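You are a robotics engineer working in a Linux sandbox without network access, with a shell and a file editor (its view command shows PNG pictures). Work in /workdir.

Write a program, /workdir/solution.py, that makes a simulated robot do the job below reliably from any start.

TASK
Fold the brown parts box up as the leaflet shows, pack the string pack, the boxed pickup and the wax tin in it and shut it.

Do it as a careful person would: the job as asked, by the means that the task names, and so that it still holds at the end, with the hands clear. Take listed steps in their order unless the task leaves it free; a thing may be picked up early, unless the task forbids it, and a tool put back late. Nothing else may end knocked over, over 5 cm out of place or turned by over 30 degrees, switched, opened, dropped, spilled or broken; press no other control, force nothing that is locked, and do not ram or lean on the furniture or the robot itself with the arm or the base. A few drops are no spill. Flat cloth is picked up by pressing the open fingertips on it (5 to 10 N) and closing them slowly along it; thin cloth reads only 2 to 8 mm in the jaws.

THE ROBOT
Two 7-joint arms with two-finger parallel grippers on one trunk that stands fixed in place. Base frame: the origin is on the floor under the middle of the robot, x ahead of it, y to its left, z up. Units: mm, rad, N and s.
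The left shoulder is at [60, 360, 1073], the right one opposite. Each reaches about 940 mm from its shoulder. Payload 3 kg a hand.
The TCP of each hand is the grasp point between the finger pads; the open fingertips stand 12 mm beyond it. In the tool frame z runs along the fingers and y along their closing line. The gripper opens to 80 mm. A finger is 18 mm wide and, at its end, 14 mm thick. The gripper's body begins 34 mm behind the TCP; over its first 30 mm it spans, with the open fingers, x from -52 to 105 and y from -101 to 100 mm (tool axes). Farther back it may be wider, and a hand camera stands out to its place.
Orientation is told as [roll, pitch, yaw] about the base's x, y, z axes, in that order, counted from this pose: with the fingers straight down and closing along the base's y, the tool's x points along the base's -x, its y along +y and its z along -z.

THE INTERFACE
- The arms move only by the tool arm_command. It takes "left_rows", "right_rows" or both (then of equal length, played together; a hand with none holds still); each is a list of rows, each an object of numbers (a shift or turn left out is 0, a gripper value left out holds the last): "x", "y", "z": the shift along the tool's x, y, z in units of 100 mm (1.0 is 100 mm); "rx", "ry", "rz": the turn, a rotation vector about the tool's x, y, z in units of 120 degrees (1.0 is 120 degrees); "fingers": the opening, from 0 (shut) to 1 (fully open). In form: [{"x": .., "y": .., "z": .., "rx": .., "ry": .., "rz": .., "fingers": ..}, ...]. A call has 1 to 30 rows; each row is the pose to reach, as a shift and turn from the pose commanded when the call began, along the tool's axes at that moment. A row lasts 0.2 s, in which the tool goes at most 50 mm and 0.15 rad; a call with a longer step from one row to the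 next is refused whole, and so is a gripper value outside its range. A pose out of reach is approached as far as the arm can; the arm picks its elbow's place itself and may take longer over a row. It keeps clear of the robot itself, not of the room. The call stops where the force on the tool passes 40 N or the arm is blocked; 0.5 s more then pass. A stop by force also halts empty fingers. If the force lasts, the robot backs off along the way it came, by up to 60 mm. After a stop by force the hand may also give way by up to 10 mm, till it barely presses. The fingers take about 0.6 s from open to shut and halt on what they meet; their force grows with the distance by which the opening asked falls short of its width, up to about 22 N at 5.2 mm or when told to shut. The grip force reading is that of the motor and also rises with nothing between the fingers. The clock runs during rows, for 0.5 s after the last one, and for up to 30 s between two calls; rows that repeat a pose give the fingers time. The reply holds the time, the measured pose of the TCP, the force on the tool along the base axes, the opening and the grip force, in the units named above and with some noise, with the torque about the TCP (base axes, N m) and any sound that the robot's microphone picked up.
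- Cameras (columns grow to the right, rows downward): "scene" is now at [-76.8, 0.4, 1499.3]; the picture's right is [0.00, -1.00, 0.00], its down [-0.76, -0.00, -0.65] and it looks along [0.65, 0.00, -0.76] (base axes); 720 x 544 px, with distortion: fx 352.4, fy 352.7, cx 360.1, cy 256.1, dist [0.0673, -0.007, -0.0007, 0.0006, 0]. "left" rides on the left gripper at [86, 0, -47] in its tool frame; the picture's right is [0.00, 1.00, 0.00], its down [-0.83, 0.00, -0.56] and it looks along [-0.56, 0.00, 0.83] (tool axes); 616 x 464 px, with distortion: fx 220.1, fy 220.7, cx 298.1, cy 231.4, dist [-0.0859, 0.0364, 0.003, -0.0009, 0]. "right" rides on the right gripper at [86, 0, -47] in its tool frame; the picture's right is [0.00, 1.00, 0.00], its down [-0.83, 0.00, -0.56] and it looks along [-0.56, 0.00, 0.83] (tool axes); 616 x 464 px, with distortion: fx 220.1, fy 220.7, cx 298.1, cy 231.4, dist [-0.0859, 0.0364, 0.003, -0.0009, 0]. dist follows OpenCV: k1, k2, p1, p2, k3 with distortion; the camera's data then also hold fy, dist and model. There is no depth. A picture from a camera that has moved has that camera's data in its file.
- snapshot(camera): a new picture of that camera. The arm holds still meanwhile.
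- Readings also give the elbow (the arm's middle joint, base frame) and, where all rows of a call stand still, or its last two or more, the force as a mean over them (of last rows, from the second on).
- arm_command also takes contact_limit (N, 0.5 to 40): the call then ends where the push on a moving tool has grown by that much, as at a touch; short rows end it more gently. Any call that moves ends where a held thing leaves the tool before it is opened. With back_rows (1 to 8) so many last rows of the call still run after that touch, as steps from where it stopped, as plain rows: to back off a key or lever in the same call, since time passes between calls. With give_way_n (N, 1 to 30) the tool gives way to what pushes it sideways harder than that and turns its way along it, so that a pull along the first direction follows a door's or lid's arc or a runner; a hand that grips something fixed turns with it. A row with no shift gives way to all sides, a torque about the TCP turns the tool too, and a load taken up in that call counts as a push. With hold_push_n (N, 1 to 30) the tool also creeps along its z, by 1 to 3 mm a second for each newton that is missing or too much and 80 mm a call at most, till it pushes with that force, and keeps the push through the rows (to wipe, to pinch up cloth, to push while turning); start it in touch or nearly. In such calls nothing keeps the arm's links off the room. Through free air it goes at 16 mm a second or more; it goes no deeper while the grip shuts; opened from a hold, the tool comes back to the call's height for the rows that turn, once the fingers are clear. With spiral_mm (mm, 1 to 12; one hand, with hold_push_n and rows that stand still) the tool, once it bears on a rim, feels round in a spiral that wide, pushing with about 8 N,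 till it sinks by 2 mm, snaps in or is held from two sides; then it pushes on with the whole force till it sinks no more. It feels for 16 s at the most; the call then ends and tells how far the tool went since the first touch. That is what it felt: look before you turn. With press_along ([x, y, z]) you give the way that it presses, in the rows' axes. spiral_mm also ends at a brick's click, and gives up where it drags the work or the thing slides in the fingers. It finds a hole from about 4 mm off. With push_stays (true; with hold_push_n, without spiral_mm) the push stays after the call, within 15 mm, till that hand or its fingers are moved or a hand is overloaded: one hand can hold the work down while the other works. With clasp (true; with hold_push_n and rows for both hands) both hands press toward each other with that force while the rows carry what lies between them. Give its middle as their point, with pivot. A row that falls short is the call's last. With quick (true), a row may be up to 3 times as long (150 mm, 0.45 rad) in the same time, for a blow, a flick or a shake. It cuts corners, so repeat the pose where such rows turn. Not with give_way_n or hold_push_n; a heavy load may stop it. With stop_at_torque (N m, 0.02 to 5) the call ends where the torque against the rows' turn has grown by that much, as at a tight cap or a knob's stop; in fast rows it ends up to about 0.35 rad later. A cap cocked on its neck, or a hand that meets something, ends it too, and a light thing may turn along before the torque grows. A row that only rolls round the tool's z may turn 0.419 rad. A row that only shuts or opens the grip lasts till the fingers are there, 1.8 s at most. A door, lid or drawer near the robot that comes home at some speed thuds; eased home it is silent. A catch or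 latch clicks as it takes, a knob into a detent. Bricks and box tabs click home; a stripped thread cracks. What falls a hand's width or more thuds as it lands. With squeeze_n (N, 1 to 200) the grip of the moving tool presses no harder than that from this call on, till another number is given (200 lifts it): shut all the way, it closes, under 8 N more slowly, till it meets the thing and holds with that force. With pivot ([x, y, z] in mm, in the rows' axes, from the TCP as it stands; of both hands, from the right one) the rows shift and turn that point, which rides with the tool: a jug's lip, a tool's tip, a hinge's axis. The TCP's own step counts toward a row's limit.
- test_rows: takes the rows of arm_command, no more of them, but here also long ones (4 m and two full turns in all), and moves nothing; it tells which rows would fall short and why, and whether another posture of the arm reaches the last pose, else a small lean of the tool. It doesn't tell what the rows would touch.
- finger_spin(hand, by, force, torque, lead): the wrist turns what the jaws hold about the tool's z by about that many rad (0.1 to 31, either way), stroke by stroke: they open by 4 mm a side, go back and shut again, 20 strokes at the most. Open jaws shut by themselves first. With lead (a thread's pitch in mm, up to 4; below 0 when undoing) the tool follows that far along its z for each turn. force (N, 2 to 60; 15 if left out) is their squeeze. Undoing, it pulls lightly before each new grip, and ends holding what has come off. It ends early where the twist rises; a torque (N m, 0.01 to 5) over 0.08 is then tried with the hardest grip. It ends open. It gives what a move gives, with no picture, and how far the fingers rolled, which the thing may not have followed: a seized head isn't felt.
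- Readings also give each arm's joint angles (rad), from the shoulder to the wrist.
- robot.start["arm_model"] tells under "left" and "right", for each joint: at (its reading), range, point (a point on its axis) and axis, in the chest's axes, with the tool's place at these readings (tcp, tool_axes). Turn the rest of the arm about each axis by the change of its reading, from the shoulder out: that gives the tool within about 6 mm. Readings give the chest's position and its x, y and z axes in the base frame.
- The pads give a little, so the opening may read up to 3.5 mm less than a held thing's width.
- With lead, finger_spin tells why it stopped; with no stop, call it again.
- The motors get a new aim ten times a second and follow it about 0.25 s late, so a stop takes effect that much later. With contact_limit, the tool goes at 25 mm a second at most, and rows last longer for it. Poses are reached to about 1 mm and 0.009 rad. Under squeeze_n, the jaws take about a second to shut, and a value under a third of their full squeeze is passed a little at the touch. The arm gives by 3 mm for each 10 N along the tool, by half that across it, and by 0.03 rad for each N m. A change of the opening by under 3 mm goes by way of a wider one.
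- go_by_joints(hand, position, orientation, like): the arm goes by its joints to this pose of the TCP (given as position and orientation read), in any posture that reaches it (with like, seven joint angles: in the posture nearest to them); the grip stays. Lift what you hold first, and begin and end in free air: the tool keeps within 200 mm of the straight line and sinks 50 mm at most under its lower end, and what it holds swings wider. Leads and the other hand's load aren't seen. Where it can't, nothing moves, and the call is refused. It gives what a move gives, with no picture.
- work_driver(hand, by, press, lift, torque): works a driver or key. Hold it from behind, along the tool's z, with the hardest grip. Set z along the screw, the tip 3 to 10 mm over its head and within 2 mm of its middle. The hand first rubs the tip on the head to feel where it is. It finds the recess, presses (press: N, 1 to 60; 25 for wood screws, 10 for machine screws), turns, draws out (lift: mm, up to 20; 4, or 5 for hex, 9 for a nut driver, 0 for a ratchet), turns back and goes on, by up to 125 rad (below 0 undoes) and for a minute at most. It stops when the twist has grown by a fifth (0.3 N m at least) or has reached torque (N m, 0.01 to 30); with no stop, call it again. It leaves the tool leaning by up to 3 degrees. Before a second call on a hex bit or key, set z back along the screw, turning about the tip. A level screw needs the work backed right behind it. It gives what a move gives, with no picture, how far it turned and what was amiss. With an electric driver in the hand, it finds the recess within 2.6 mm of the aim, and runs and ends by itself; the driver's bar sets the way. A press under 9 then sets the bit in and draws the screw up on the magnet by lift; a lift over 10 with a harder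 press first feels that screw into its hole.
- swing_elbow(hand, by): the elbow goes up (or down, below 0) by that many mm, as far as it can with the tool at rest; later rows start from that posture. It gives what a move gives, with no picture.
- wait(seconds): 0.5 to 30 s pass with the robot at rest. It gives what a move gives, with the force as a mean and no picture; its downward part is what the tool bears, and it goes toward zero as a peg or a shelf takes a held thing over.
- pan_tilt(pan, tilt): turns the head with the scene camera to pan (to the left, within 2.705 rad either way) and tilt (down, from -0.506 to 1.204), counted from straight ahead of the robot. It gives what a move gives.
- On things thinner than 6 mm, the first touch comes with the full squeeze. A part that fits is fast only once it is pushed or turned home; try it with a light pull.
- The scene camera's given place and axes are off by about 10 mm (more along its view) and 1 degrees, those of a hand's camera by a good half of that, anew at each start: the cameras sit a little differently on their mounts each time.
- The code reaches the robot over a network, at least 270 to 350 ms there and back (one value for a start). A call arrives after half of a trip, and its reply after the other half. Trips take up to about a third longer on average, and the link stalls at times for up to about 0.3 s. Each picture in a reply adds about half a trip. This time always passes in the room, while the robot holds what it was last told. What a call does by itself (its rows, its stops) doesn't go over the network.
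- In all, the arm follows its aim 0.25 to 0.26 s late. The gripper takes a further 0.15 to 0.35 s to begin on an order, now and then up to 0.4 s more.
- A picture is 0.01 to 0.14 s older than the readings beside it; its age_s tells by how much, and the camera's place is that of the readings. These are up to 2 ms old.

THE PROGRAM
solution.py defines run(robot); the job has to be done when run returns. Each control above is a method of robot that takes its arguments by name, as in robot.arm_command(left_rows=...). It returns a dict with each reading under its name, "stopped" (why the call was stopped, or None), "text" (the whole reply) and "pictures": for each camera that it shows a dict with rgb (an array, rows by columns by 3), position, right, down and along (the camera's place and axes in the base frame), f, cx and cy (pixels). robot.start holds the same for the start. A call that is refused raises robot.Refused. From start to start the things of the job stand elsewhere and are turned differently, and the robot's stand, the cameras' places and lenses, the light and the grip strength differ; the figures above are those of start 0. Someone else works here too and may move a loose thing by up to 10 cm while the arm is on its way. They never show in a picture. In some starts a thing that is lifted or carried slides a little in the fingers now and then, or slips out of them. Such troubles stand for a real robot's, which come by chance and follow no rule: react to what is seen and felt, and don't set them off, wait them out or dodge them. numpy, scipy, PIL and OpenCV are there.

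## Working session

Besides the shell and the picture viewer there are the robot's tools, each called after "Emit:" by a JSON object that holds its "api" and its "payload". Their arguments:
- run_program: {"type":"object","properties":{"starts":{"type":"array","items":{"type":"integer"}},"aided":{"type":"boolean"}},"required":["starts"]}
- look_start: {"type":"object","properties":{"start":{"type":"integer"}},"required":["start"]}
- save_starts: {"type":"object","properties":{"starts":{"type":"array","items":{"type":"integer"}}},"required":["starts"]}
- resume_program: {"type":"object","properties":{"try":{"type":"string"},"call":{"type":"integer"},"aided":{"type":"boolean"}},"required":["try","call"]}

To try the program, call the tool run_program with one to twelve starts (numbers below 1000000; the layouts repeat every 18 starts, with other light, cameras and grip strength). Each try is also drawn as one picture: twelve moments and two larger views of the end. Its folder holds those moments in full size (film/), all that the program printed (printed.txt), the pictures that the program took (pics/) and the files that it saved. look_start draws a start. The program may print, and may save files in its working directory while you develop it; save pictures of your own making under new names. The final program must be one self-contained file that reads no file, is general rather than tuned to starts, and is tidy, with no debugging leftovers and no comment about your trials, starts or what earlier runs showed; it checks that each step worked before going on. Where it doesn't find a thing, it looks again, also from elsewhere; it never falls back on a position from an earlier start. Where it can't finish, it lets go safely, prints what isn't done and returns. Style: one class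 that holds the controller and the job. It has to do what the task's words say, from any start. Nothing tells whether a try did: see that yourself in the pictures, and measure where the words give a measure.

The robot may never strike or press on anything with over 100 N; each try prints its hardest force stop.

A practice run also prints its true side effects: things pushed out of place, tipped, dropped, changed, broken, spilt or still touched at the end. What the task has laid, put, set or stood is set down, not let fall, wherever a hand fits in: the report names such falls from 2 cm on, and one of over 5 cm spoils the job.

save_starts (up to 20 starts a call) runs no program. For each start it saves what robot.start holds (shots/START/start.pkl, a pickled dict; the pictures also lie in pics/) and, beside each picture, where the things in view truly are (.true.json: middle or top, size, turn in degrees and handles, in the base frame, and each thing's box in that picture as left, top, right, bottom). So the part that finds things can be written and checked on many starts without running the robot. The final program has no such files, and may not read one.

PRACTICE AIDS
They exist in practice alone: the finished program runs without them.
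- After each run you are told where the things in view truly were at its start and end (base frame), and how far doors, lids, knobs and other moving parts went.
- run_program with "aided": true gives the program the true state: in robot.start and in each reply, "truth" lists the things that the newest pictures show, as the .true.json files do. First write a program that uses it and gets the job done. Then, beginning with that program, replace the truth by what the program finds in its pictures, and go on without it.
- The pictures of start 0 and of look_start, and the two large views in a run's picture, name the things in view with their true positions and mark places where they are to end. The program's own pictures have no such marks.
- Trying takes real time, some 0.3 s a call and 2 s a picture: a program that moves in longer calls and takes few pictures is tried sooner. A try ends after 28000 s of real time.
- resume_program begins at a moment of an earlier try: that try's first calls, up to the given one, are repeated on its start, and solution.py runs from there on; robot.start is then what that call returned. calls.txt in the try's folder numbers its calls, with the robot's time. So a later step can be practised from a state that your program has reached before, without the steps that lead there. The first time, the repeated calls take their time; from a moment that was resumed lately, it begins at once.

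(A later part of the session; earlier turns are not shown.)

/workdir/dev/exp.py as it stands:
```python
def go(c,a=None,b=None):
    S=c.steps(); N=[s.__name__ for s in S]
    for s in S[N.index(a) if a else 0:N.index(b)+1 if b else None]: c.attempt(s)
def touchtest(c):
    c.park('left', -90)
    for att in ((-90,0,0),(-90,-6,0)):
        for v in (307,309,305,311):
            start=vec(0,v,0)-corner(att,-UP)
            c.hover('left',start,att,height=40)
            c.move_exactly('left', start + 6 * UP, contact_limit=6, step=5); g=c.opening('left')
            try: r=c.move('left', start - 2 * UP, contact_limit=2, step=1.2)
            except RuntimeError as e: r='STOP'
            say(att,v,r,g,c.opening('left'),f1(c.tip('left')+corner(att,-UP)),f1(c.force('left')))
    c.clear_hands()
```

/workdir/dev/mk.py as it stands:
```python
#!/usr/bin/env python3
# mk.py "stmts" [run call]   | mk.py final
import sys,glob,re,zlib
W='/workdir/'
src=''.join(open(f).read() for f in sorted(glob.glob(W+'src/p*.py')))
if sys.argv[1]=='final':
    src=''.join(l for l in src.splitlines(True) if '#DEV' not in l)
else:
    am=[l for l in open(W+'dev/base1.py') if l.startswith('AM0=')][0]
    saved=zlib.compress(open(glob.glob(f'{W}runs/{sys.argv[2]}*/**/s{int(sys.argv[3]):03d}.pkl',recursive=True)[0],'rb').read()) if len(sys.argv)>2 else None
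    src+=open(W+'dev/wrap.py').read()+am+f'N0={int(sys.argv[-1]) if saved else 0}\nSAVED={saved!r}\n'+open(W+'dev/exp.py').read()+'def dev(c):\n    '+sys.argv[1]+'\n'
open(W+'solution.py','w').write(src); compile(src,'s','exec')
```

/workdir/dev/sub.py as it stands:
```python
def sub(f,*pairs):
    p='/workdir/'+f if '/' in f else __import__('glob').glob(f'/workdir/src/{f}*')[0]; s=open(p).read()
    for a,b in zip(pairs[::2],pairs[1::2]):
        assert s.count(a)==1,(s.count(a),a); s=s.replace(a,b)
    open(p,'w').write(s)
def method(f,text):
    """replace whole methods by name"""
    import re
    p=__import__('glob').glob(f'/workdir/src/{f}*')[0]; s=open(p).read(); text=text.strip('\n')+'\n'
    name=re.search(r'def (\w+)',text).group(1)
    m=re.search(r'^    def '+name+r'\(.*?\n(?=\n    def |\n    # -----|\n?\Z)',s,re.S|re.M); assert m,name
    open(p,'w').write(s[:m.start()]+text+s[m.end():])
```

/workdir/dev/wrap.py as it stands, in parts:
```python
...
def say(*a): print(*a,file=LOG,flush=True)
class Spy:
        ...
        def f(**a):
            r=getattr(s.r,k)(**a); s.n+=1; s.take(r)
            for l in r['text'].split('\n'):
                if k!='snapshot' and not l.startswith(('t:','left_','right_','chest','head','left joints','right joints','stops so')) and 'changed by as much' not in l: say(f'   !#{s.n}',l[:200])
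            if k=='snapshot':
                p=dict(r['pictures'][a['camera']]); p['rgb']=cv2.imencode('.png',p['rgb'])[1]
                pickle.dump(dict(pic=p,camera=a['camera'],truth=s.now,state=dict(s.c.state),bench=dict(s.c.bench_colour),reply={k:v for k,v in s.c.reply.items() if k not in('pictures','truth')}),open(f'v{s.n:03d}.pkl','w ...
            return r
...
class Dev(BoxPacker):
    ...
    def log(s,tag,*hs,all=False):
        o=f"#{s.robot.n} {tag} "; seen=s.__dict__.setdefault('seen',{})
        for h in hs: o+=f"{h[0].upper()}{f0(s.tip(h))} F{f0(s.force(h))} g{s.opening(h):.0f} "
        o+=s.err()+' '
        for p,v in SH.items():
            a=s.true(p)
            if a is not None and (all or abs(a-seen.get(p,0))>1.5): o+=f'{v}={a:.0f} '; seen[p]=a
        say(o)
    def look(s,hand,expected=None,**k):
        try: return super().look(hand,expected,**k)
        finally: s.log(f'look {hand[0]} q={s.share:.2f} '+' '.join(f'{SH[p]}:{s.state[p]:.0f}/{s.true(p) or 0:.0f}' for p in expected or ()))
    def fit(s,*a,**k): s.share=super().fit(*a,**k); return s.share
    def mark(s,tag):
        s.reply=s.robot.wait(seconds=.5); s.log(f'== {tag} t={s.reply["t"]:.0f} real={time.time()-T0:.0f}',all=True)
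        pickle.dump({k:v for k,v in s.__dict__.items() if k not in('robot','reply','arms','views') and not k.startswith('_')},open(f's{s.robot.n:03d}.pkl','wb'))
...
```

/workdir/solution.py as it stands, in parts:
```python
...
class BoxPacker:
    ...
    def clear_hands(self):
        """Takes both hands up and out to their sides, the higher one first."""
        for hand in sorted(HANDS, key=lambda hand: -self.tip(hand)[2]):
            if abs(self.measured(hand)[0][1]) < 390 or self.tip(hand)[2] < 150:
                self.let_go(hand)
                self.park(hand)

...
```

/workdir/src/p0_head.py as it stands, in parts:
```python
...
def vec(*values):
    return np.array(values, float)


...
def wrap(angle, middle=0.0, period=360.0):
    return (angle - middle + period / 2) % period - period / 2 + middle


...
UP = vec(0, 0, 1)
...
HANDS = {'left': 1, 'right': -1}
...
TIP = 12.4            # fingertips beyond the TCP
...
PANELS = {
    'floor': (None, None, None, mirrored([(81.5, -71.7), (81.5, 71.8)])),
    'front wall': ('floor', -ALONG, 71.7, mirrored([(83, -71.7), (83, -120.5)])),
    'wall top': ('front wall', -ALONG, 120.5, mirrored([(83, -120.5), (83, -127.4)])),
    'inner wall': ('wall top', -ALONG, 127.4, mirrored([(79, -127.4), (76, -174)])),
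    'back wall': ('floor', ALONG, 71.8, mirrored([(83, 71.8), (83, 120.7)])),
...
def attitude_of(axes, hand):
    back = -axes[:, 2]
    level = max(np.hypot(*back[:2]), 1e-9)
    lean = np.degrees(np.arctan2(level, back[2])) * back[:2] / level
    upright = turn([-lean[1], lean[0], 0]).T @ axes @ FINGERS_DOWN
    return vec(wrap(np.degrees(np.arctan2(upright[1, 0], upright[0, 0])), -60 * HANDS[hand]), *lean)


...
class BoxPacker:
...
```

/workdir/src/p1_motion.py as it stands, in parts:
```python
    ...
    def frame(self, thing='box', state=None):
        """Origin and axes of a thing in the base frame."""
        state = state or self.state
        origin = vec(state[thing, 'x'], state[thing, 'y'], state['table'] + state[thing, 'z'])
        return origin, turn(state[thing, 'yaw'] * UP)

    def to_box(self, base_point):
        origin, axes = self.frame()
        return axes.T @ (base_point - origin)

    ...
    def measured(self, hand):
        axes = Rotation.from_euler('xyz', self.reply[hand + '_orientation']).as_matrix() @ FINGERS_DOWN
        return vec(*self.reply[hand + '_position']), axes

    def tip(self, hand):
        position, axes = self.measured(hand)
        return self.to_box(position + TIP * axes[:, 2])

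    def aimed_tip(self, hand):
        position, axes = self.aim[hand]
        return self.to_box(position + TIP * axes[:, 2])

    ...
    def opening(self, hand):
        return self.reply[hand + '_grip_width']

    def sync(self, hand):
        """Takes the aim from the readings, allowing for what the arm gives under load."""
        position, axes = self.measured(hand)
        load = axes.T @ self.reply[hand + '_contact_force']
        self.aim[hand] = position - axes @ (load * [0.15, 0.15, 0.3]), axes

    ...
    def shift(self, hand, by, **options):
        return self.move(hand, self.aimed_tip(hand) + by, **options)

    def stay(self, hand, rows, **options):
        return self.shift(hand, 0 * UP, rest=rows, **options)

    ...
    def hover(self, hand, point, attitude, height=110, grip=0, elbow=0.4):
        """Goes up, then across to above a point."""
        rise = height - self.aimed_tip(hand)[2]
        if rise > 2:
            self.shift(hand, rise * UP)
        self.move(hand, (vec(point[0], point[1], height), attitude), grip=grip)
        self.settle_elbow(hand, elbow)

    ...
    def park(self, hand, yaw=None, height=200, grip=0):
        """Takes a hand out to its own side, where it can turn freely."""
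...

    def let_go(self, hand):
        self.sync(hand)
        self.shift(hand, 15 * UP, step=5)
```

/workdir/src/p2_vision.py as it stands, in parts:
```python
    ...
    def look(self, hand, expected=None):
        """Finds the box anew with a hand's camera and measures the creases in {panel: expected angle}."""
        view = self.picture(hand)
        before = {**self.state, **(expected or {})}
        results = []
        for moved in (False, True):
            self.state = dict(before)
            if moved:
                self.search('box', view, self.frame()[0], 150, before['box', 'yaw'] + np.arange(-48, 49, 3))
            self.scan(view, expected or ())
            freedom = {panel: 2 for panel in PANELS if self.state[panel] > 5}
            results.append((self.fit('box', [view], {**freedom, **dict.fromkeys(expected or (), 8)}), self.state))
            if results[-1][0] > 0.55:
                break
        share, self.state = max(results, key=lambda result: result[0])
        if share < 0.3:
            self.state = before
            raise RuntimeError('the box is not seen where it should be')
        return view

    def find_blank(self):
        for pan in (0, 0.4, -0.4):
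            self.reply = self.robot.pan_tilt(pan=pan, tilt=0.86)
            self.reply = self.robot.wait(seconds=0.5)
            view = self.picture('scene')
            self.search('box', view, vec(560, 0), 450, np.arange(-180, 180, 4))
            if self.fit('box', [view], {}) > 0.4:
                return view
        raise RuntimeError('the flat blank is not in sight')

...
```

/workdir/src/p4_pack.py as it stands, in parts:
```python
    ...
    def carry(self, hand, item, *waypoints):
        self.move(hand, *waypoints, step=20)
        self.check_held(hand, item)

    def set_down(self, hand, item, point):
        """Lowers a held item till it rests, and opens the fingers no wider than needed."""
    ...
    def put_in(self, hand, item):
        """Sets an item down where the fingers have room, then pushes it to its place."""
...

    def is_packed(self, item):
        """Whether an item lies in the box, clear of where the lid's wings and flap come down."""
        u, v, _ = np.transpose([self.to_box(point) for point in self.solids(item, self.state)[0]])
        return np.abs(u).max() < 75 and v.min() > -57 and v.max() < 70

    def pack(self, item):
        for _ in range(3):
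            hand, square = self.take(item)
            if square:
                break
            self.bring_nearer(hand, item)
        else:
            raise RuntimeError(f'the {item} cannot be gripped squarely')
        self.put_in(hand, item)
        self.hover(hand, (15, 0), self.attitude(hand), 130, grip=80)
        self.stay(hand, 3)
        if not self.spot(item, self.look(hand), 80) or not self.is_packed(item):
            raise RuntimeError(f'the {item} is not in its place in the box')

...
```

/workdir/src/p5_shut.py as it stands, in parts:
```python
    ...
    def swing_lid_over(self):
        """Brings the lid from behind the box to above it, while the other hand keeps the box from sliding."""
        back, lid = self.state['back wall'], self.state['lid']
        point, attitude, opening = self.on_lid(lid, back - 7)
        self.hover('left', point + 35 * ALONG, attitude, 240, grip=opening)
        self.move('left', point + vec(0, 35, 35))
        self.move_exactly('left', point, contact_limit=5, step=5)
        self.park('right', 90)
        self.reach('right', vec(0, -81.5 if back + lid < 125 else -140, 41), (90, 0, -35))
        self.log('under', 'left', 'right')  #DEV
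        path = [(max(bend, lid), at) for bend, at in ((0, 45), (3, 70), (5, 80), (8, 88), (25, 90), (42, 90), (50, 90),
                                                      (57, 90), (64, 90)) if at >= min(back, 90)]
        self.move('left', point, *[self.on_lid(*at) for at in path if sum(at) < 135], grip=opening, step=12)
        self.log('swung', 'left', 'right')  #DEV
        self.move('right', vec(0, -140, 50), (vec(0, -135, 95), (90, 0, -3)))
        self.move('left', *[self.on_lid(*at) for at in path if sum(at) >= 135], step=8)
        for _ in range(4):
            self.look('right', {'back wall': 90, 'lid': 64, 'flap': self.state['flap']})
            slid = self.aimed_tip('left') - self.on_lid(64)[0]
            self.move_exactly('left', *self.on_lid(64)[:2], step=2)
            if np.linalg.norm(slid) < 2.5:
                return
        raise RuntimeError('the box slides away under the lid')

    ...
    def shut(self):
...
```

```bash
cd /workdir && cat > src/p9_job.py <<'EOF'
    # ---------------------------------------------------------------- the job

    def clear_hands(self):
        """Takes both hands up and out to their sides, the higher one first."""
        for hand in sorted(HANDS, key=lambda hand: -self.tip(hand)[2]):
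            if abs(self.measured(hand)[0][1]) < 390 or self.tip(hand)[2] < 150:
                self.let_go(hand)
                self.park(hand)

    def attempt(self, step, tries=4):
        """Does a step; after a trouble it lets go, looks how the box stands now and tries again."""
        for number in range(tries):
            try:
                if number:
                    self.clear_hands()
                    if step != self.survey:
                        self.inspect_box()
                step()
                self.clear_hands()
                self.mark(step.__name__)  #DEV
                return True
            except (RuntimeError, self.robot.Refused) as trouble:
                self.trouble(trouble)  #DEV
                print(f'{step.__name__.replace("_", " ")}: {trouble}')
        return False

    def steps(self):
        return [self.survey, self.fold_near_side, self.square_up, self.fold_far_side, self.fold_front_ears,
                self.fold_back_ears, self.raise_front_wall, self.roll_inner_wall, self.fold_near_wing,
                self.fold_far_wing, self.crease_flap, self.raise_back_wall, self.pack_string_pack,
                self.pack_boxed_pickup, self.pack_wax_tin, self.shut]

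    def do_job(self):
        steps = self.steps()
        while steps and self.attempt(steps[0]):
            steps.pop(0)
        if not steps:
            print('The box is folded, packed and shut.')
            return
        print('Not done:', ', '.join(step.__name__.replace('_', ' ') for step in steps))
        try:
            self.clear_hands()
        except (RuntimeError, self.robot.Refused) as trouble:
            print('The hands could not be taken clear:', trouble)


def run(robot):
    BoxPacker(robot).do_job()
EOF
cat > /tmp/e.py <<'EOF'
from sub import *
sub('p5',"""        for _ in range(4):
            self.look('right', {'back wall': 90, 'lid': 64, 'flap': self.state['flap']})
""","""        self.state.update({'back wall': 89, 'lid': 64})
        for _ in range(4):
            self.look('right')
""")
sub('p2','''    def find_blank(self):''','''    def inspect_box(self):
        """Measures every crease from high above."""
        self.hover('left', (-60, 50), (0, 0, 0), 320, grip=80)
        self.stay('left', 1)
        if self.state['back wall'] < 60:
            self.look('left', {panel: self.state[panel] for panel in PANELS if not panel.endswith(('floor', 'tab'))})
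        self.park('left')

    def find_blank(self):''',"results[-1][0] > 0.55","results[-1][0] > 0.65","share < 0.3:","share < 0.4:")
method('p1','''
    def let_go(self, hand):
        self.sync(hand)
        if self.opening(hand) > 0.5 and self.reply[hand + '_gripper_force'] > 4:
            self.stay(hand, 5, grip=self.opening(hand) + 10, squeeze_n=200)
        self.shift(hand, 15 * UP, step=5)
''')
sub('dev/wrap.py',"    def mark(s,tag):","""    def trouble(s,e):
        say('TROUBLE',repr(e)[:120],[f'{f.name}:{f.lineno}' for f in traceback.extract_tb(e.__traceback__)][1:]); s.log('at','left','right',all=True)
    def mark(s,tag):""",
"else None]: c.attempt(s)","else None]:\n        if not c.attempt(s): print('FAILED',s.__name__); c.clear_hands(); break")
sub('p4',"""        self.put_in(hand, item)
""","""        source = self.aim[hand]
        try:
            self.put_in(hand, item)
        except RuntimeError:
            if self.reply[hand + '_gripper_force'] > 4 and self.opening(hand) > 30:
                self.put_back(hand, item, *source)
            raise
""","""    def is_packed(self""",'''    def put_back(self, hand, item, position, axes):
        point, attitude = self.to_box(position + TIP * axes[:, 2]), attitude_of(self.frame()[1].T @ axes, hand)
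        self.carry(hand, item, vec(*self.aimed_tip(hand)[:2], 75), vec(*point[:2], 75), (point + 30 * UP, attitude))
        self.set_down(hand, item, point)

    def is_packed(self''')
EOF
dev/py /tmp/e.py; dev/mk.py "go(c)"; cat > dev/sum.sh <<'EOF'
#!/bin/bash
for d in /workdir/runs/$1*; do echo "## $(basename $d) $(grep '==' $d/log.txt | tail -1 | cut -c1-170)"; grep -A1 -E 'TROUBLE|EXC' $d/log.txt | grep -v '^--' | cut -c1-${2:-230}; grep '   !#' $d/log.txt | grep -v click | cut -c1-130 | head -${3:-6}; done
EOF
chmod +x dev/sum.sh
```

```text
Traceback (most recent call last):
  File "/tmp/e.py", line 24, in <module>
    sub('dev/wrap.py',"    def mark(s,tag):","""    def trouble(s,e):
    ~~~^^^^^^^^^^^^^^^^^^^^^^^^^^^^^^^^^^^^^^^^^^^^^^^^^^^^^^^^^^^^^^
            say('TROUBLE',repr(e)[:120],[f'{f.name}:{f.lineno}' for f in traceback.extract_tb(e.__traceback__)][1:]); s.log('at','left','right',all=True)
            ^^^^^^^^^^^^^^^^^^^^^^^^^^^^^^^^^^^^^^^^^^^^^^^^^^^^^^^^^^^^^^^^^^^^^^^^^^^^^^^^^^^^^^^^^^^^^^^^^^^^^^^^^^^^^^^^^^^^^^^^^^^^^^^^^^^^^^^^^^^^^
        def mark(s,tag):""",
        ^^^^^^^^^^^^^^^^^^^^
    "else None]: c.attempt(s)","else None]:\n        if not c.attempt(s): print('FAILED',s.__name__); c.clear_hands(); break")
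    ^^^^^^^^^^^^^^^^^^^^^^^^^^^^^^^^^^^^^^^^^^^^^^^^^^^^^^^^^^^^^^^^^^^^^^^^^^^^^^^^^^^^^^^^^^^^^^^^^^^^^^^^^^^^^^^^^^^^^^^^^^
  File "/workdir/dev/sub.py", line 4, in sub
    assert s.count(a)==1,(s.count(a),a); s=s.replace(a,b)
           ^^^^^^^^^^^^^
AssertionError: (0, 'else None]: c.attempt(s)')
```

Emit:
{"api": "run_program", "payload": {"starts": [6,7,9,11], "aided": true}}

```text
start 6: the program ran to its end; ended at 637 s after 305 calls; force stops 1, the hardest at 40 N; side effects: order front is still touched; order inner is still touched; order lid is still touched; order roll is still touched; picture: runs/046_start6/film.png
truly, at the start (base frame, mm): brown parts box middle [476.0, -234.0, 741.0], turned 1.0 degrees; string pack middle [661.0, 96.0, 748.0], turned -91.0 degrees; brown parts box inside top [476.0, -232.0, 743.0], turned 1.0 degrees; boxed pickup middle [728.0, -88.0, 750.0], turned -92.0 degrees; wax tin middle [722.0, -277.0, 749.0], turned 73.0 degrees; brown parts box lid flap middle [471.0, 40.0, 741.0], turned to 0.0 degrees (shut 90.0, open 0.0); brown parts box front wall middle [477.0, -330.0, 741.0], turned to -0.0 degrees (shut 90.0, open 0.0); brown parts box wall top middle [478.0, -358.0, 741.0], turned to -0.0 degrees (shut 90.0, open 0.0); brown parts box inner wall middle [478.0, -385.0, 741.0], turned to -0.0 degrees (shut 90.0, open 0.0); brown parts box left front ear middle [371.0, -333.0, 741.0], turned to -0.0 degrees (shut 90.0, open 0.0); brown parts box lid middle [473.0, -46.0, 741.0], turned to -0.0 degrees (shut 90.0, open 0.0); brown parts box right front ear middle [583.0, -329.0, 741.0], turned to -0.0 degrees (shut 90.0, open 0.0); brown parts box right lid wing middle [568.0, -42.0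, 741.0], turned to 0.0 degrees (shut 90.0, open 0.0); brown parts box left lid wing middle [377.0, -45.0, 741.0], turned to 0.0 degrees (shut 90.0, open 0.0); brown parts box left side middle [370.0, -235.0, 741.0], turned to -0.0 degrees (shut 90.0, open 0.0); brown parts box right side middle [582.0, -232.0, 741.0], turned to -0.0 degrees (shut 90.0, open 0.0)
truly, at the end (base frame, mm): brown parts box middle [464.0, 23.0, 742.0], turned 6.0 degrees; string pack middle [661.0, 96.0, 748.0], turned -91.0 degrees; brown parts box inside top [464.0, 25.0, 743.0], turned 6.0 degrees; boxed pickup middle [728.0, -88.0, 750.0], turned -92.0 degrees; wax tin middle [722.0, -277.0, 749.0], turned 73.0 degrees; brown parts box front wall middle [471.0, -48.0, 766.0], turned to 90.3 degrees (shut 90.0, open 0.0); brown parts box inner wall middle [471.0, -42.0, 769.0], turned to 112.1 degrees (shut 90.0, open 0.0); brown parts box lid middle [444.0, 209.0, 741.0], turned to 0.0 degrees (shut 90.0, open 0.0); brown parts box wall top middle [471.0, -45.0, 792.0], turned to 67.9 degrees (shut 90.0, open 0.0); brown parts box left front ear middle [418.0, -50.0, 767.0], turned to 89.8 degrees (shut 90.0, open 0.0); brown parts box right front ear middle [524.0, -39.0, 767.0], turned to 89.8 degrees (shut 90.0, open 0.0); brown parts box back wall middle [454.0, 119.0, 741.0], turned to 0.0 degrees (shut 90.0, open 0.0); brown parts box left lid wing middle [349.0, 202.0, 742.0], turned to 1.0 degrees (shut 90.0, open 0.0); brown parts box right lid wing middle [539.0, 222.0, 742.0], turned to 0.7 degrees (shut 90.0, open 0.0); brown parts box left side middle [382.0, 14.0, 766.0], turned to 88.3 degrees (shut 90.0, open 0.0); brown parts box lid flap middle [435.0, 295.0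, 742.0], turned to 0.1 degrees (shut 90.0, open 0.0)
truly, parts that move: brown parts box lid flap turns from 90 (shut) to 0 (open) degrees: 0 at the start, 0 to 0.1 on the way, 0.1 at the end; brown parts box front wall turns from 90 (shut) to 0 (open) degrees: -0 at the start, -0.3 to 90.6 on the way, 90.3 at the end; brown parts box wall top turns from 90 (shut) to 0 (open) degrees: -0 at the start, -0.2 to 70.3 on the way, 67.9 at the end; brown parts box inner wall turns from 90 (shut) to 0 (open) degrees: -0 at the start, -0 to 122.2 on the way, 112.1 at the end; brown parts box left front ear turns from 90 (shut) to 0 (open) degrees: -0 at the start, -9.6 to 143.8 on the way, 89.8 at the end; brown parts box lid turns from 90 (shut) to 0 (open) degrees: -0 at the start, -0.3 to 0.9 on the way, 0 at the end; brown parts box right front ear turns from 90 (shut) to 0 (open) degrees: -0 at the start, -10.2 to 142.1 on the way, 89.8 at the end; brown parts box right lid wing turns from 90 (shut) to 0 (open) degrees: 0 at the start, 0 to 0.7 on the way, 0.7 at the end
STOP 'Dev' object has no attribute 'trouble'

start 7: the program ran to its end; ended at 626 s after 301 calls; force stops 1, the hardest at 40 N; side effects: order front is still touched; order inner is still touched; order lid is still touched; picture: runs/046_start7/film.png
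truly, at the start (base frame, mm): brown parts box middle [432.0, 134.0, 741.0], turned 16.0 degrees; string pack middle [568.0, -157.0, 748.0], turned -14.0 degrees; brown parts box inside top [432.0, 136.0, 743.0], turned 16.0 degrees; boxed pickup middle [619.0, 281.0, 750.0], turned 109.0 degrees; wax tin middle [601.0, -40.0, 749.0], turned -105.0 degrees; brown parts box right lid wing middle [472.0, 344.0, 741.0], turned to 0.0 degrees (shut 90.0, open 0.0); brown parts box right back ear middle [508.0, 255.0, 741.0], turned to 0.0 degrees (shut 90.0, open 0.0); brown parts box lid middle [381.0, 314.0, 741.0], turned to 0.0 degrees (shut 90.0, open 0.0); brown parts box lid flap middle [357.0, 398.0, 741.0], turned to 0.0 degrees (shut 90.0, open 0.0); brown parts box back wall middle [406.0, 227.0, 741.0], turned to -0.0 degrees (shut 90.0, open 0.0); brown parts box right side middle [534.0, 163.0, 741.0], turned to -0.0 degrees (shut 90.0, open 0.0); brown parts box inner wall middle [474.0, -11.0, 741.0], turned to 0.0 degrees (shut 90.0, open 0.0); pin block middle [718.0, 565.0, 749.0], turned -90.0 degrees; locating pin middle [740.0, 565.0, 762.0], turned 90.0 degrees; brown parts box wall top middle [466.0, 15.0, 741.0], turned to -0.0 degrees (shut 90.0, open 0.0); brown parts box right front ear middle [561.0, 70.0, 741.0], turned to -0.0 degrees (shut 90.0, open 0.0)
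truly, at the end (base frame, mm): brown parts box middle [424.0, 33.0, 742.0], turned 3.0 degrees; string pack middle [568.0, -157.0, 748.0], turned -14.0 degrees; brown parts box inside top [424.0, 35.0, 743.0], turned 3.0 degrees; boxed pickup middle [619.0, 281.0, 750.0], turned 109.0 degrees; wax tin middle [601.0, -40.0, 749.0], turned -105.0 degrees; brown parts box wall top middle [429.0, -37.0, 794.0], turned to 27.5 degrees (shut 90.0, open 0.0); brown parts box inner wall middle [428.0, -21.0, 777.0], turned to 115.1 degrees (shut 90.0, open 0.0); brown parts box front wall middle [429.0, -39.0, 766.0], turned to 89.4 degrees (shut 90.0, open 0.0); brown parts box lid middle [413.0, 220.0, 741.0], turned to 0.0 degrees (shut 90.0, open 0.0); brown parts box right front ear middle [483.0, -32.0, 769.0], turned to 89.5 degrees (shut 90.0, open 0.0); brown parts box left front ear middle [374.0, -39.0, 769.0], turned to 89.5 degrees (shut 90.0, open 0.0); brown parts box back wall middle [419.0, 129.0, 742.0], turned to -0.0 degrees (shut 90.0, open 0.0); brown parts box right lid wing middle [508.0, 229.0, 742.0], turned to 0.2 degrees (shut 90.0, open 0.0); brown parts box left lid wing middle [318.0, 217.0, 742.0], turned to 0.3 degrees (shut 90.0, open 0.0); brown parts box lid flap middle [408.0, 306.0, 742.0], turned to 0.1 degrees (shut 90.0, open 0.0); brown parts box right side middle [508.0, 38.0, 766.0], turned to 84.9 degrees (shut 90.0, open 0.0)
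truly, parts that move: brown parts box right lid wing turns from 90 (shut) to 0 (open) degrees: 0 at the start, 0 to 0.2 on the way, 0.2 at the end; brown parts box right back ear turns from 90 (shut) to 0 (open) degrees: 0 at the start, -11.4 to 163.9 on the way, 93 at the end; brown parts box lid turns from 90 (shut) to 0 (open) degrees: 0 at the start, -0.2 to 0.3 on the way, 0 at the end; brown parts box lid flap turns from 90 (shut) to 0 (open) degrees: 0 at the start, 0 to 0.1 on the way, 0.1 at the end; brown parts box back wall turns from 90 (shut) to 0 (open) degrees: -0 at the start, -0.4 to 1.2 on the way, -0 at the end; brown parts box right side turns from 90 (shut) to 0 (open) degrees: -0 at the start, -0 to 140.2 on the way, 84.9 at the end; brown parts box inner wall turns from 90 (shut) to 0 (open) degrees: 0 at the start, 0 to 115.1 on the way, 115.1 at the end; brown parts box wall top turns from 90 (shut) to 0 (open) degrees: -0 at the start, -0.2 to 27.5 on the way, 27.5 at the end
STOP 'Dev' object has no attribute 'trouble'

start 9: the program ran to its end; ended at 676 s after 313 calls; force stops 0; side effects: order lid is still touched; order roll is still touched; picture: runs/046_start9/film.png
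truly, at the start (base frame, mm): brown parts box middle [648.0, -5.0, 741.0], turned -6.0 degrees; string pack middle [860.0, 61.0, 748.0], turned -9.0 degrees; brown parts box inside top [648.0, -3.0, 743.0], turned -6.0 degrees; boxed pickup middle [864.0, -65.0, 750.0], turned -66.0 degrees; wax tin middle [746.0, -253.0, 749.0], turned -30.0 degrees; brown parts box lid middle [669.0, 181.0, 741.0], turned to -0.0 degrees (shut 90.0, open 0.0); brown parts box left lid wing middle [575.0, 195.0, 741.0], turned to 0.0 degrees (shut 90.0, open 0.0); brown parts box lid flap middle [679.0, 267.0, 741.0], turned to 0.0 degrees (shut 90.0, open 0.0); brown parts box back wall middle [659.0, 91.0, 741.0], turned to -0.0 degrees (shut 90.0, open 0.0); brown parts box left back ear middle [553.0, 102.0, 741.0], turned to 0.0 degrees (shut 90.0, open 0.0); brown parts box right lid wing middle [764.0, 174.0, 741.0], turned to 0.0 degrees (shut 90.0, open 0.0); brown parts box right back ear middle [764.0, 79.0, 741.0], turned to 0.0 degrees (shut 90.0, open 0.0); brown parts box inner wall middle [631.0, -155.0, 741.0], turned to 0.0 degrees (shut 90.0, open 0.0); brown parts box left front ear middle [532.0, -90.0, 741.0], turned to -0.0 degrees (shut 90.0, open 0.0); brown parts box left side middle [542.0, 7.0, 741.0], turned to -0.0 degrees (shut 90.0, open 0.0); brown parts box wall top middle [634.0, -128.0, 741.0], turned to -0.0 degrees (shut 90.0, open 0.0)
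truly, at the end (base frame, mm): brown parts box middle [589.0, 28.0, 741.0], turned 6.0 degrees; string pack middle [860.0, 61.0, 748.0], turned -9.0 degrees; brown parts box inside top [589.0, 29.0, 743.0], turned 6.0 degrees; boxed pickup middle [864.0, -65.0, 750.0], turned -66.0 degrees; wax tin middle [746.0, -253.0, 749.0], turned -30.0 degrees; brown parts box front wall middle [597.0, -43.0, 766.0], turned to 89.8 degrees (shut 90.0, open 0.0); brown parts box inner wall middle [596.0, -36.0, 769.0], turned to 108.3 degrees (shut 90.0, open 0.0); brown parts box lid middle [568.0, 214.0, 741.0], turned to 0.0 degrees (shut 90.0, open 0.0); brown parts box wall top middle [597.0, -40.0, 792.0], turned to 69.9 degrees (shut 90.0, open 0.0); brown parts box left front ear middle [544.0, -46.0, 767.0], turned to 89.6 degrees (shut 90.0, open 0.0); brown parts box right front ear middle [650.0, -34.0, 767.0], turned to 89.6 degrees (shut 90.0, open 0.0); brown parts box back wall middle [578.0, 123.0, 741.0], turned to -0.1 degrees (shut 90.0, open 0.0); brown parts box right lid wing middle [663.0, 228.0, 742.0], turned to 0.2 degrees (shut 90.0, open 0.0); brown parts box left lid wing middle [473.0, 206.0, 742.0], turned to 0.2 degrees (shut 90.0, open 0.0); brown parts box lid flap middle [558.0, 300.0, 741.0], turned to 0.1 degrees (shut 90.0, open 0.0); brown parts box left side middle [507.0, 19.0, 766.0], turned to 88.3 degrees (shut 90.0, open 0.0)
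truly, parts that move: brown parts box lid turns from 90 (shut) to 0 (open) degrees: -0 at the start, -0.2 to 0.9 on the way, 0 at the end; brown parts box left lid wing turns from 90 (shut) to 0 (open) degrees: 0 at the start, 0 to 0.2 on the way, 0.2 at the end; brown parts box lid flap turns from 90 (shut) to 0 (open) degrees: 0 at the start, 0 to 0.1 on the way, 0.1 at the end; brown parts box back wall turns from 90 (shut) to 0 (open) degrees: -0 at the start, -1.2 to 2 on the way, -0.1 at the end; brown parts box left back ear turns from 90 (shut) to 0 (open) degrees: 0 at the start, -7.2 to 162 on the way, 92.7 at the end; brown parts box right lid wing turns from 90 (shut) to 0 (open) degrees: 0 at the start, 0 to 0.2 on the way, 0.2 at the end; brown parts box right back ear turns from 90 (shut) to 0 (open) degrees: 0 at the start, -12.8 to 165.9 on the way, 92.3 at the end; brown parts box inner wall turns from 90 (shut) to 0 (open) degrees: 0 at the start, 0 to 122.7 on the way, 108.3 at the end
STOP 'Dev' object has no attribute 'trouble'

start 11: the program ran to its end; ended at 673 s after 308 calls; force stops 1, the hardest at 40 N; side effects: order inner is still touched; order lid is still touched; order roll is still touched; picture: runs/046_start11/film.png
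truly, at the start (base frame, mm): brown parts box middle [457.0, -107.0, 741.0], turned -11.0 degrees; string pack middle [637.0, 174.0, 748.0], turned 104.0 degrees; brown parts box inside top [458.0, -106.0, 743.0], turned -11.0 degrees; boxed pickup middle [709.0, -37.0, 750.0], turned 154.0 degrees; wax tin middle [678.0, -210.0, 749.0], turned -90.0 degrees; brown parts box lid flap middle [511.0, 161.0, 741.0], turned to 0.0 degrees (shut 90.0, open 0.0); brown parts box lid middle [494.0, 76.0, 741.0], turned to -0.0 degrees (shut 90.0, open 0.0); brown parts box left lid wing middle [401.0, 98.0, 741.0], turned to 0.0 degrees (shut 90.0, open 0.0); brown parts box right lid wing middle [588.0, 60.0, 741.0], turned to 0.0 degrees (shut 90.0, open 0.0); brown parts box back wall middle [476.0, -13.0, 741.0], turned to -0.0 degrees (shut 90.0, open 0.0); brown parts box left back ear middle [372.0, 7.0, 741.0], turned to 0.0 degrees (shut 90.0, open 0.0); brown parts box right back ear middle [580.0, -34.0, 741.0], turned to 0.0 degrees (shut 90.0, open 0.0); brown parts box inner wall middle [428.0, -256.0, 741.0], turned to -0.0 degrees (shut 90.0, open 0.0); brown parts box right front ear middle [542.0, -224.0, 741.0], turned to -0.0 degrees (shut 90.0, open 0.0); brown parts box wall top middle [433.0, -229.0, 741.0], turned to -0.0 degrees (shut 90.0, open 0.0); brown parts box front wall middle [438.0, -202.0, 741.0], turned to -0.0 degrees (shut 90.0, open 0.0)
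truly, at the end (base frame, mm): brown parts box middle [453.0, 25.0, 741.0], turned 11.0 degrees; string pack middle [637.0, 174.0, 748.0], turned 104.0 degrees; brown parts box inside top [452.0, 27.0, 743.0], turned 11.0 degrees; boxed pickup middle [709.0, -37.0, 750.0], turned 154.0 degrees; wax tin middle [678.0, -210.0, 749.0], turned -90.0 degrees; brown parts box front wall middle [466.0, -46.0, 766.0], turned to 90.1 degrees (shut 90.0, open 0.0); brown parts box inner wall middle [464.0, -35.0, 770.0], turned to 110.0 degrees (shut 90.0, open 0.0); brown parts box lid middle [418.0, 209.0, 741.0], turned to 0.0 degrees (shut 90.0, open 0.0); brown parts box wall top middle [465.0, -42.0, 792.0], turned to 58.5 degrees (shut 90.0, open 0.0); brown parts box left front ear middle [413.0, -52.0, 767.0], turned to 89.7 degrees (shut 90.0, open 0.0); brown parts box right front ear middle [518.0, -33.0, 767.0], turned to 89.7 degrees (shut 90.0, open 0.0); brown parts box back wall middle [435.0, 119.0, 741.0], turned to -0.0 degrees (shut 90.0, open 0.0); brown parts box right lid wing middle [512.0, 229.0, 742.0], turned to 0.1 degrees (shut 90.0, open 0.0); brown parts box left lid wing middle [324.0, 194.0, 742.0], turned to 0.2 degrees (shut 90.0, open 0.0); brown parts box lid flap middle [403.0, 294.0, 742.0], turned to 0.1 degrees (shut 90.0, open 0.0); brown parts box left side middle [372.0, 10.0, 766.0], turned to 87.9 degrees (shut 90.0, open 0.0)
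truly, parts that move: brown parts box lid flap turns from 90 (shut) to 0 (open) degrees: 0 at the start, 0 to 0.1 on the way, 0.1 at the end; brown parts box lid turns from 90 (shut) to 0 (open) degrees: -0 at the start, -0.2 to 1 on the way, 0 at the end; brown parts box left lid wing turns from 90 (shut) to 0 (open) degrees: 0 at the start, 0 to 0.2 on the way, 0.2 at the end; brown parts box right lid wing turns from 90 (shut) to 0 (open) degrees: 0 at the start, 0 to 0.1 on the way, 0.1 at the end; brown parts box back wall turns from 90 (shut) to 0 (open) degrees: -0 at the start, -1.3 to 1.3 on the way, -0 at the end; brown parts box left back ear turns from 90 (shut) to 0 (open) degrees: 0 at the start, -12 to 165.3 on the way, 94.8 at the end; brown parts box right back ear turns from 90 (shut) to 0 (open) degrees: 0 at the start, -8.7 to 169.4 on the way, 92.3 at the end; brown parts box inner wall turns from 90 (shut) to 0 (open) degrees: -0 at the start, -0 to 123.7 on the way, 110 at the end
STOP 'Dev' object has no attribute 'trouble'
```

```bash
cd /workdir && dev/sum.sh 046
```

```text
## 046_start11 #276 == raise_front_wall t=591 real=409 box[0.2 -1.7]y-0.1 Ns=68 Fs=74 NFe=77 NBe=95 FBe=92 T=4 I=31 B=0 Lid=-0 Nw=0 Fw=0 Fl=0 
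EXC AttributeError("'Dev' object has no attribute 'trouble'") ['attempt:1232']
#308 STOP L[1 171 4] F[1 -1 1] g80 R[-2 -69 9] F[-3 -1 4] g13 box[-0.1 -1.9]y-0.0 Ns=88 Fs=88 NFe=90 FFe=90 F=90 T=60 I=114 B=-0 Lid=0 Nw=0 Fw=0 Fl=0 
   !#308 stopped in row 2 (right hand): the force on the tool passed its limit at 40 N (the readings are from after the stop); the
## 046_start6 #270 == raise_front_wall t=549 real=396 box[-0.7 -0.5]y0.8 Ns=69 Fs=74 NBe=92 FBe=95 F=40 T=4 I=35 B=0 Lid=-0 Nw=0 Fw=0 Fl=0 
EXC AttributeError("'Dev' object has no attribute 'trouble'") ['attempt:1232']
#305 STOP L[0 168 5] F[1 -2 1] g80 R[-3 -70 8] F[-0 0 1] g9 box[1.6 -1.9]y0.1 Ns=88 Fs=88 NFe=90 FFe=90 F=90 T=68 I=112 B=0 Lid=0 Nw=1 Fw=1 Fl=0 
   !#305 stopped in row 1 (left hand): the force on the tool passed its limit at 40 N (the readings are from after the stop); the 
## 046_start7 #276 == raise_front_wall t=563 real=402 box[0.2 -2.3]y0.6 Ns=69 Fs=75 NBe=93 FBe=93 F=43 T=6 I=31 B=0 Lid=-0 Nw=0 Fw=0 Fl=0 
EXC AttributeError("'Dev' object has no attribute 'trouble'") ['attempt:1232']
#301 STOP L[1 171 4] F[-0 2 1] g80 R[2 -61 34] F[0 -0 1] g22 box[1.5 0.2]y0.0 Ns=85 Fs=85 NFe=90 FFe=90 F=89 T=27 I=115 B=0 Lid=-0 Nw=0 Fw=0 Fl=0 
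   !#301 stopped in row 2 (left hand): the force on the tool passed its limit at 40 N (the readings are from after the stop); the 
## 046_start9 #266 == raise_front_wall t=553 real=393 box[1.6 -2.2]y-0.3 Ns=73 Fs=74 NFe=77 NBe=93 FBe=92 F=44 T=5 I=31 B=0 Lid=-0 Nw=0 Fw=0 Fl=0 
EXC AttributeError("'Dev' object has no attribute 'trouble'") ['attempt:1232']
#313 STOP L[2 169 4] F[-1 0 19] g80 R[-4 -70 7] F[-0 -2 29] g13 box[1.7 -1.2]y0.1 Ns=88 Fs=88 NFe=90 FFe=90 F=90 T=70 I=108 B=-0 Lid=0 Nw=0 Fw=0 Fl=0 
```

```bash
cd /workdir; ls; wc -l src/*.py dev/*.py; cat /tmp/e.py
```

```text
dev
pics
runs
shots
solution.py
src
start0
   113 src/p0_head.py
   199 src/p1_motion.py
   305 src/p2_vision.py
   311 src/p3_fold.py
   195 src/p4_pack.py
    86 src/p5_shut.py
    48 src/p9_job.py
    75 dev/base0.py
   157 dev/base1.py
    12 dev/cal.py
    27 dev/cal2.py
    11 dev/cam.py
    16 dev/col.py
    38 dev/ev2.py
    15 dev/ev3.py
    14 dev/exp.py
    19 dev/items.py
    12 dev/mk.py
    55 dev/model.py
     5 dev/mont.py
    29 dev/off.py
    12 dev/sub.py
   180 dev/t1.py
    14 dev/top.py
    70 dev/wrap.py
  2018 total
from sub import *
sub('p5',"""        for _ in range(4):
            self.look('right', {'back wall': 90, 'lid': 64, 'flap': self.state['flap']})
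""","""        self.state.update({'back wall': 89, 'lid': 64})
        for _ in range(4):
            self.look('right')
""")
sub('p2','''    def find_blank(self):''','''    def inspect_box(self):
        """Measures every crease from high above."""
        self.hover('left', (-60, 50), (0, 0, 0), 320, grip=80)
        self.stay('left', 1)
        if self.state['back wall'] < 60:
            self.look('left', {panel: self.state[panel] for panel in PANELS if not panel.endswith(('floor', 'tab'))})
        self.park('left')

    def find_blank(self):''',"results[-1][0] > 0.55","results[-1][0] > 0.65","share < 0.3:","share < 0.4:")
method('p1','''
    def let_go(self, hand):
        self.sync(hand)
        if self.opening(hand) > 0.5 and self.reply[hand + '_gripper_force'] > 4:
            self.stay(hand, 5, grip=self.opening(hand) + 10, squeeze_n=200)
        self.shift(hand, 15 * UP, step=5)
''')
sub('dev/wrap.py',"    def mark(s,tag):","""    def trouble(s,e):
        say('TROUBLE',repr(e)[:120],[f'{f.name}:{f.lineno}' for f in traceback.extract_tb(e.__traceback__)][1:]); s.log('at','left','right',all=True)
    def mark(s,tag):""",
"else None]: c.attempt(s)","else None]:\n        if not c.attempt(s): print('FAILED',s.__name__); c.clear_hands(); break")
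sub('p4',"""        self.put_in(hand, item)
""","""        source = self.aim[hand]
        try:
            self.put_in(hand, item)
        except RuntimeError:
            if self.reply[hand + '_gripper_force'] > 4 and self.opening(hand) > 30:
                self.put_back(hand, item, *source)
            raise
""","""    def is_packed(self""",'''    def put_back(self, hand, item, position, axes):
        point, attitude = self.to_box(position + TIP * axes[:, 2]), attitude_of(self.frame()[1].T @ axes, hand)
        self.carry(hand, item, vec(*self.aimed_tip(hand)[:2], 75), vec(*point[:2], 75), (point + 30 * UP, attitude))
        self.set_down(hand, item, point)

    def is_packed(self''')
```

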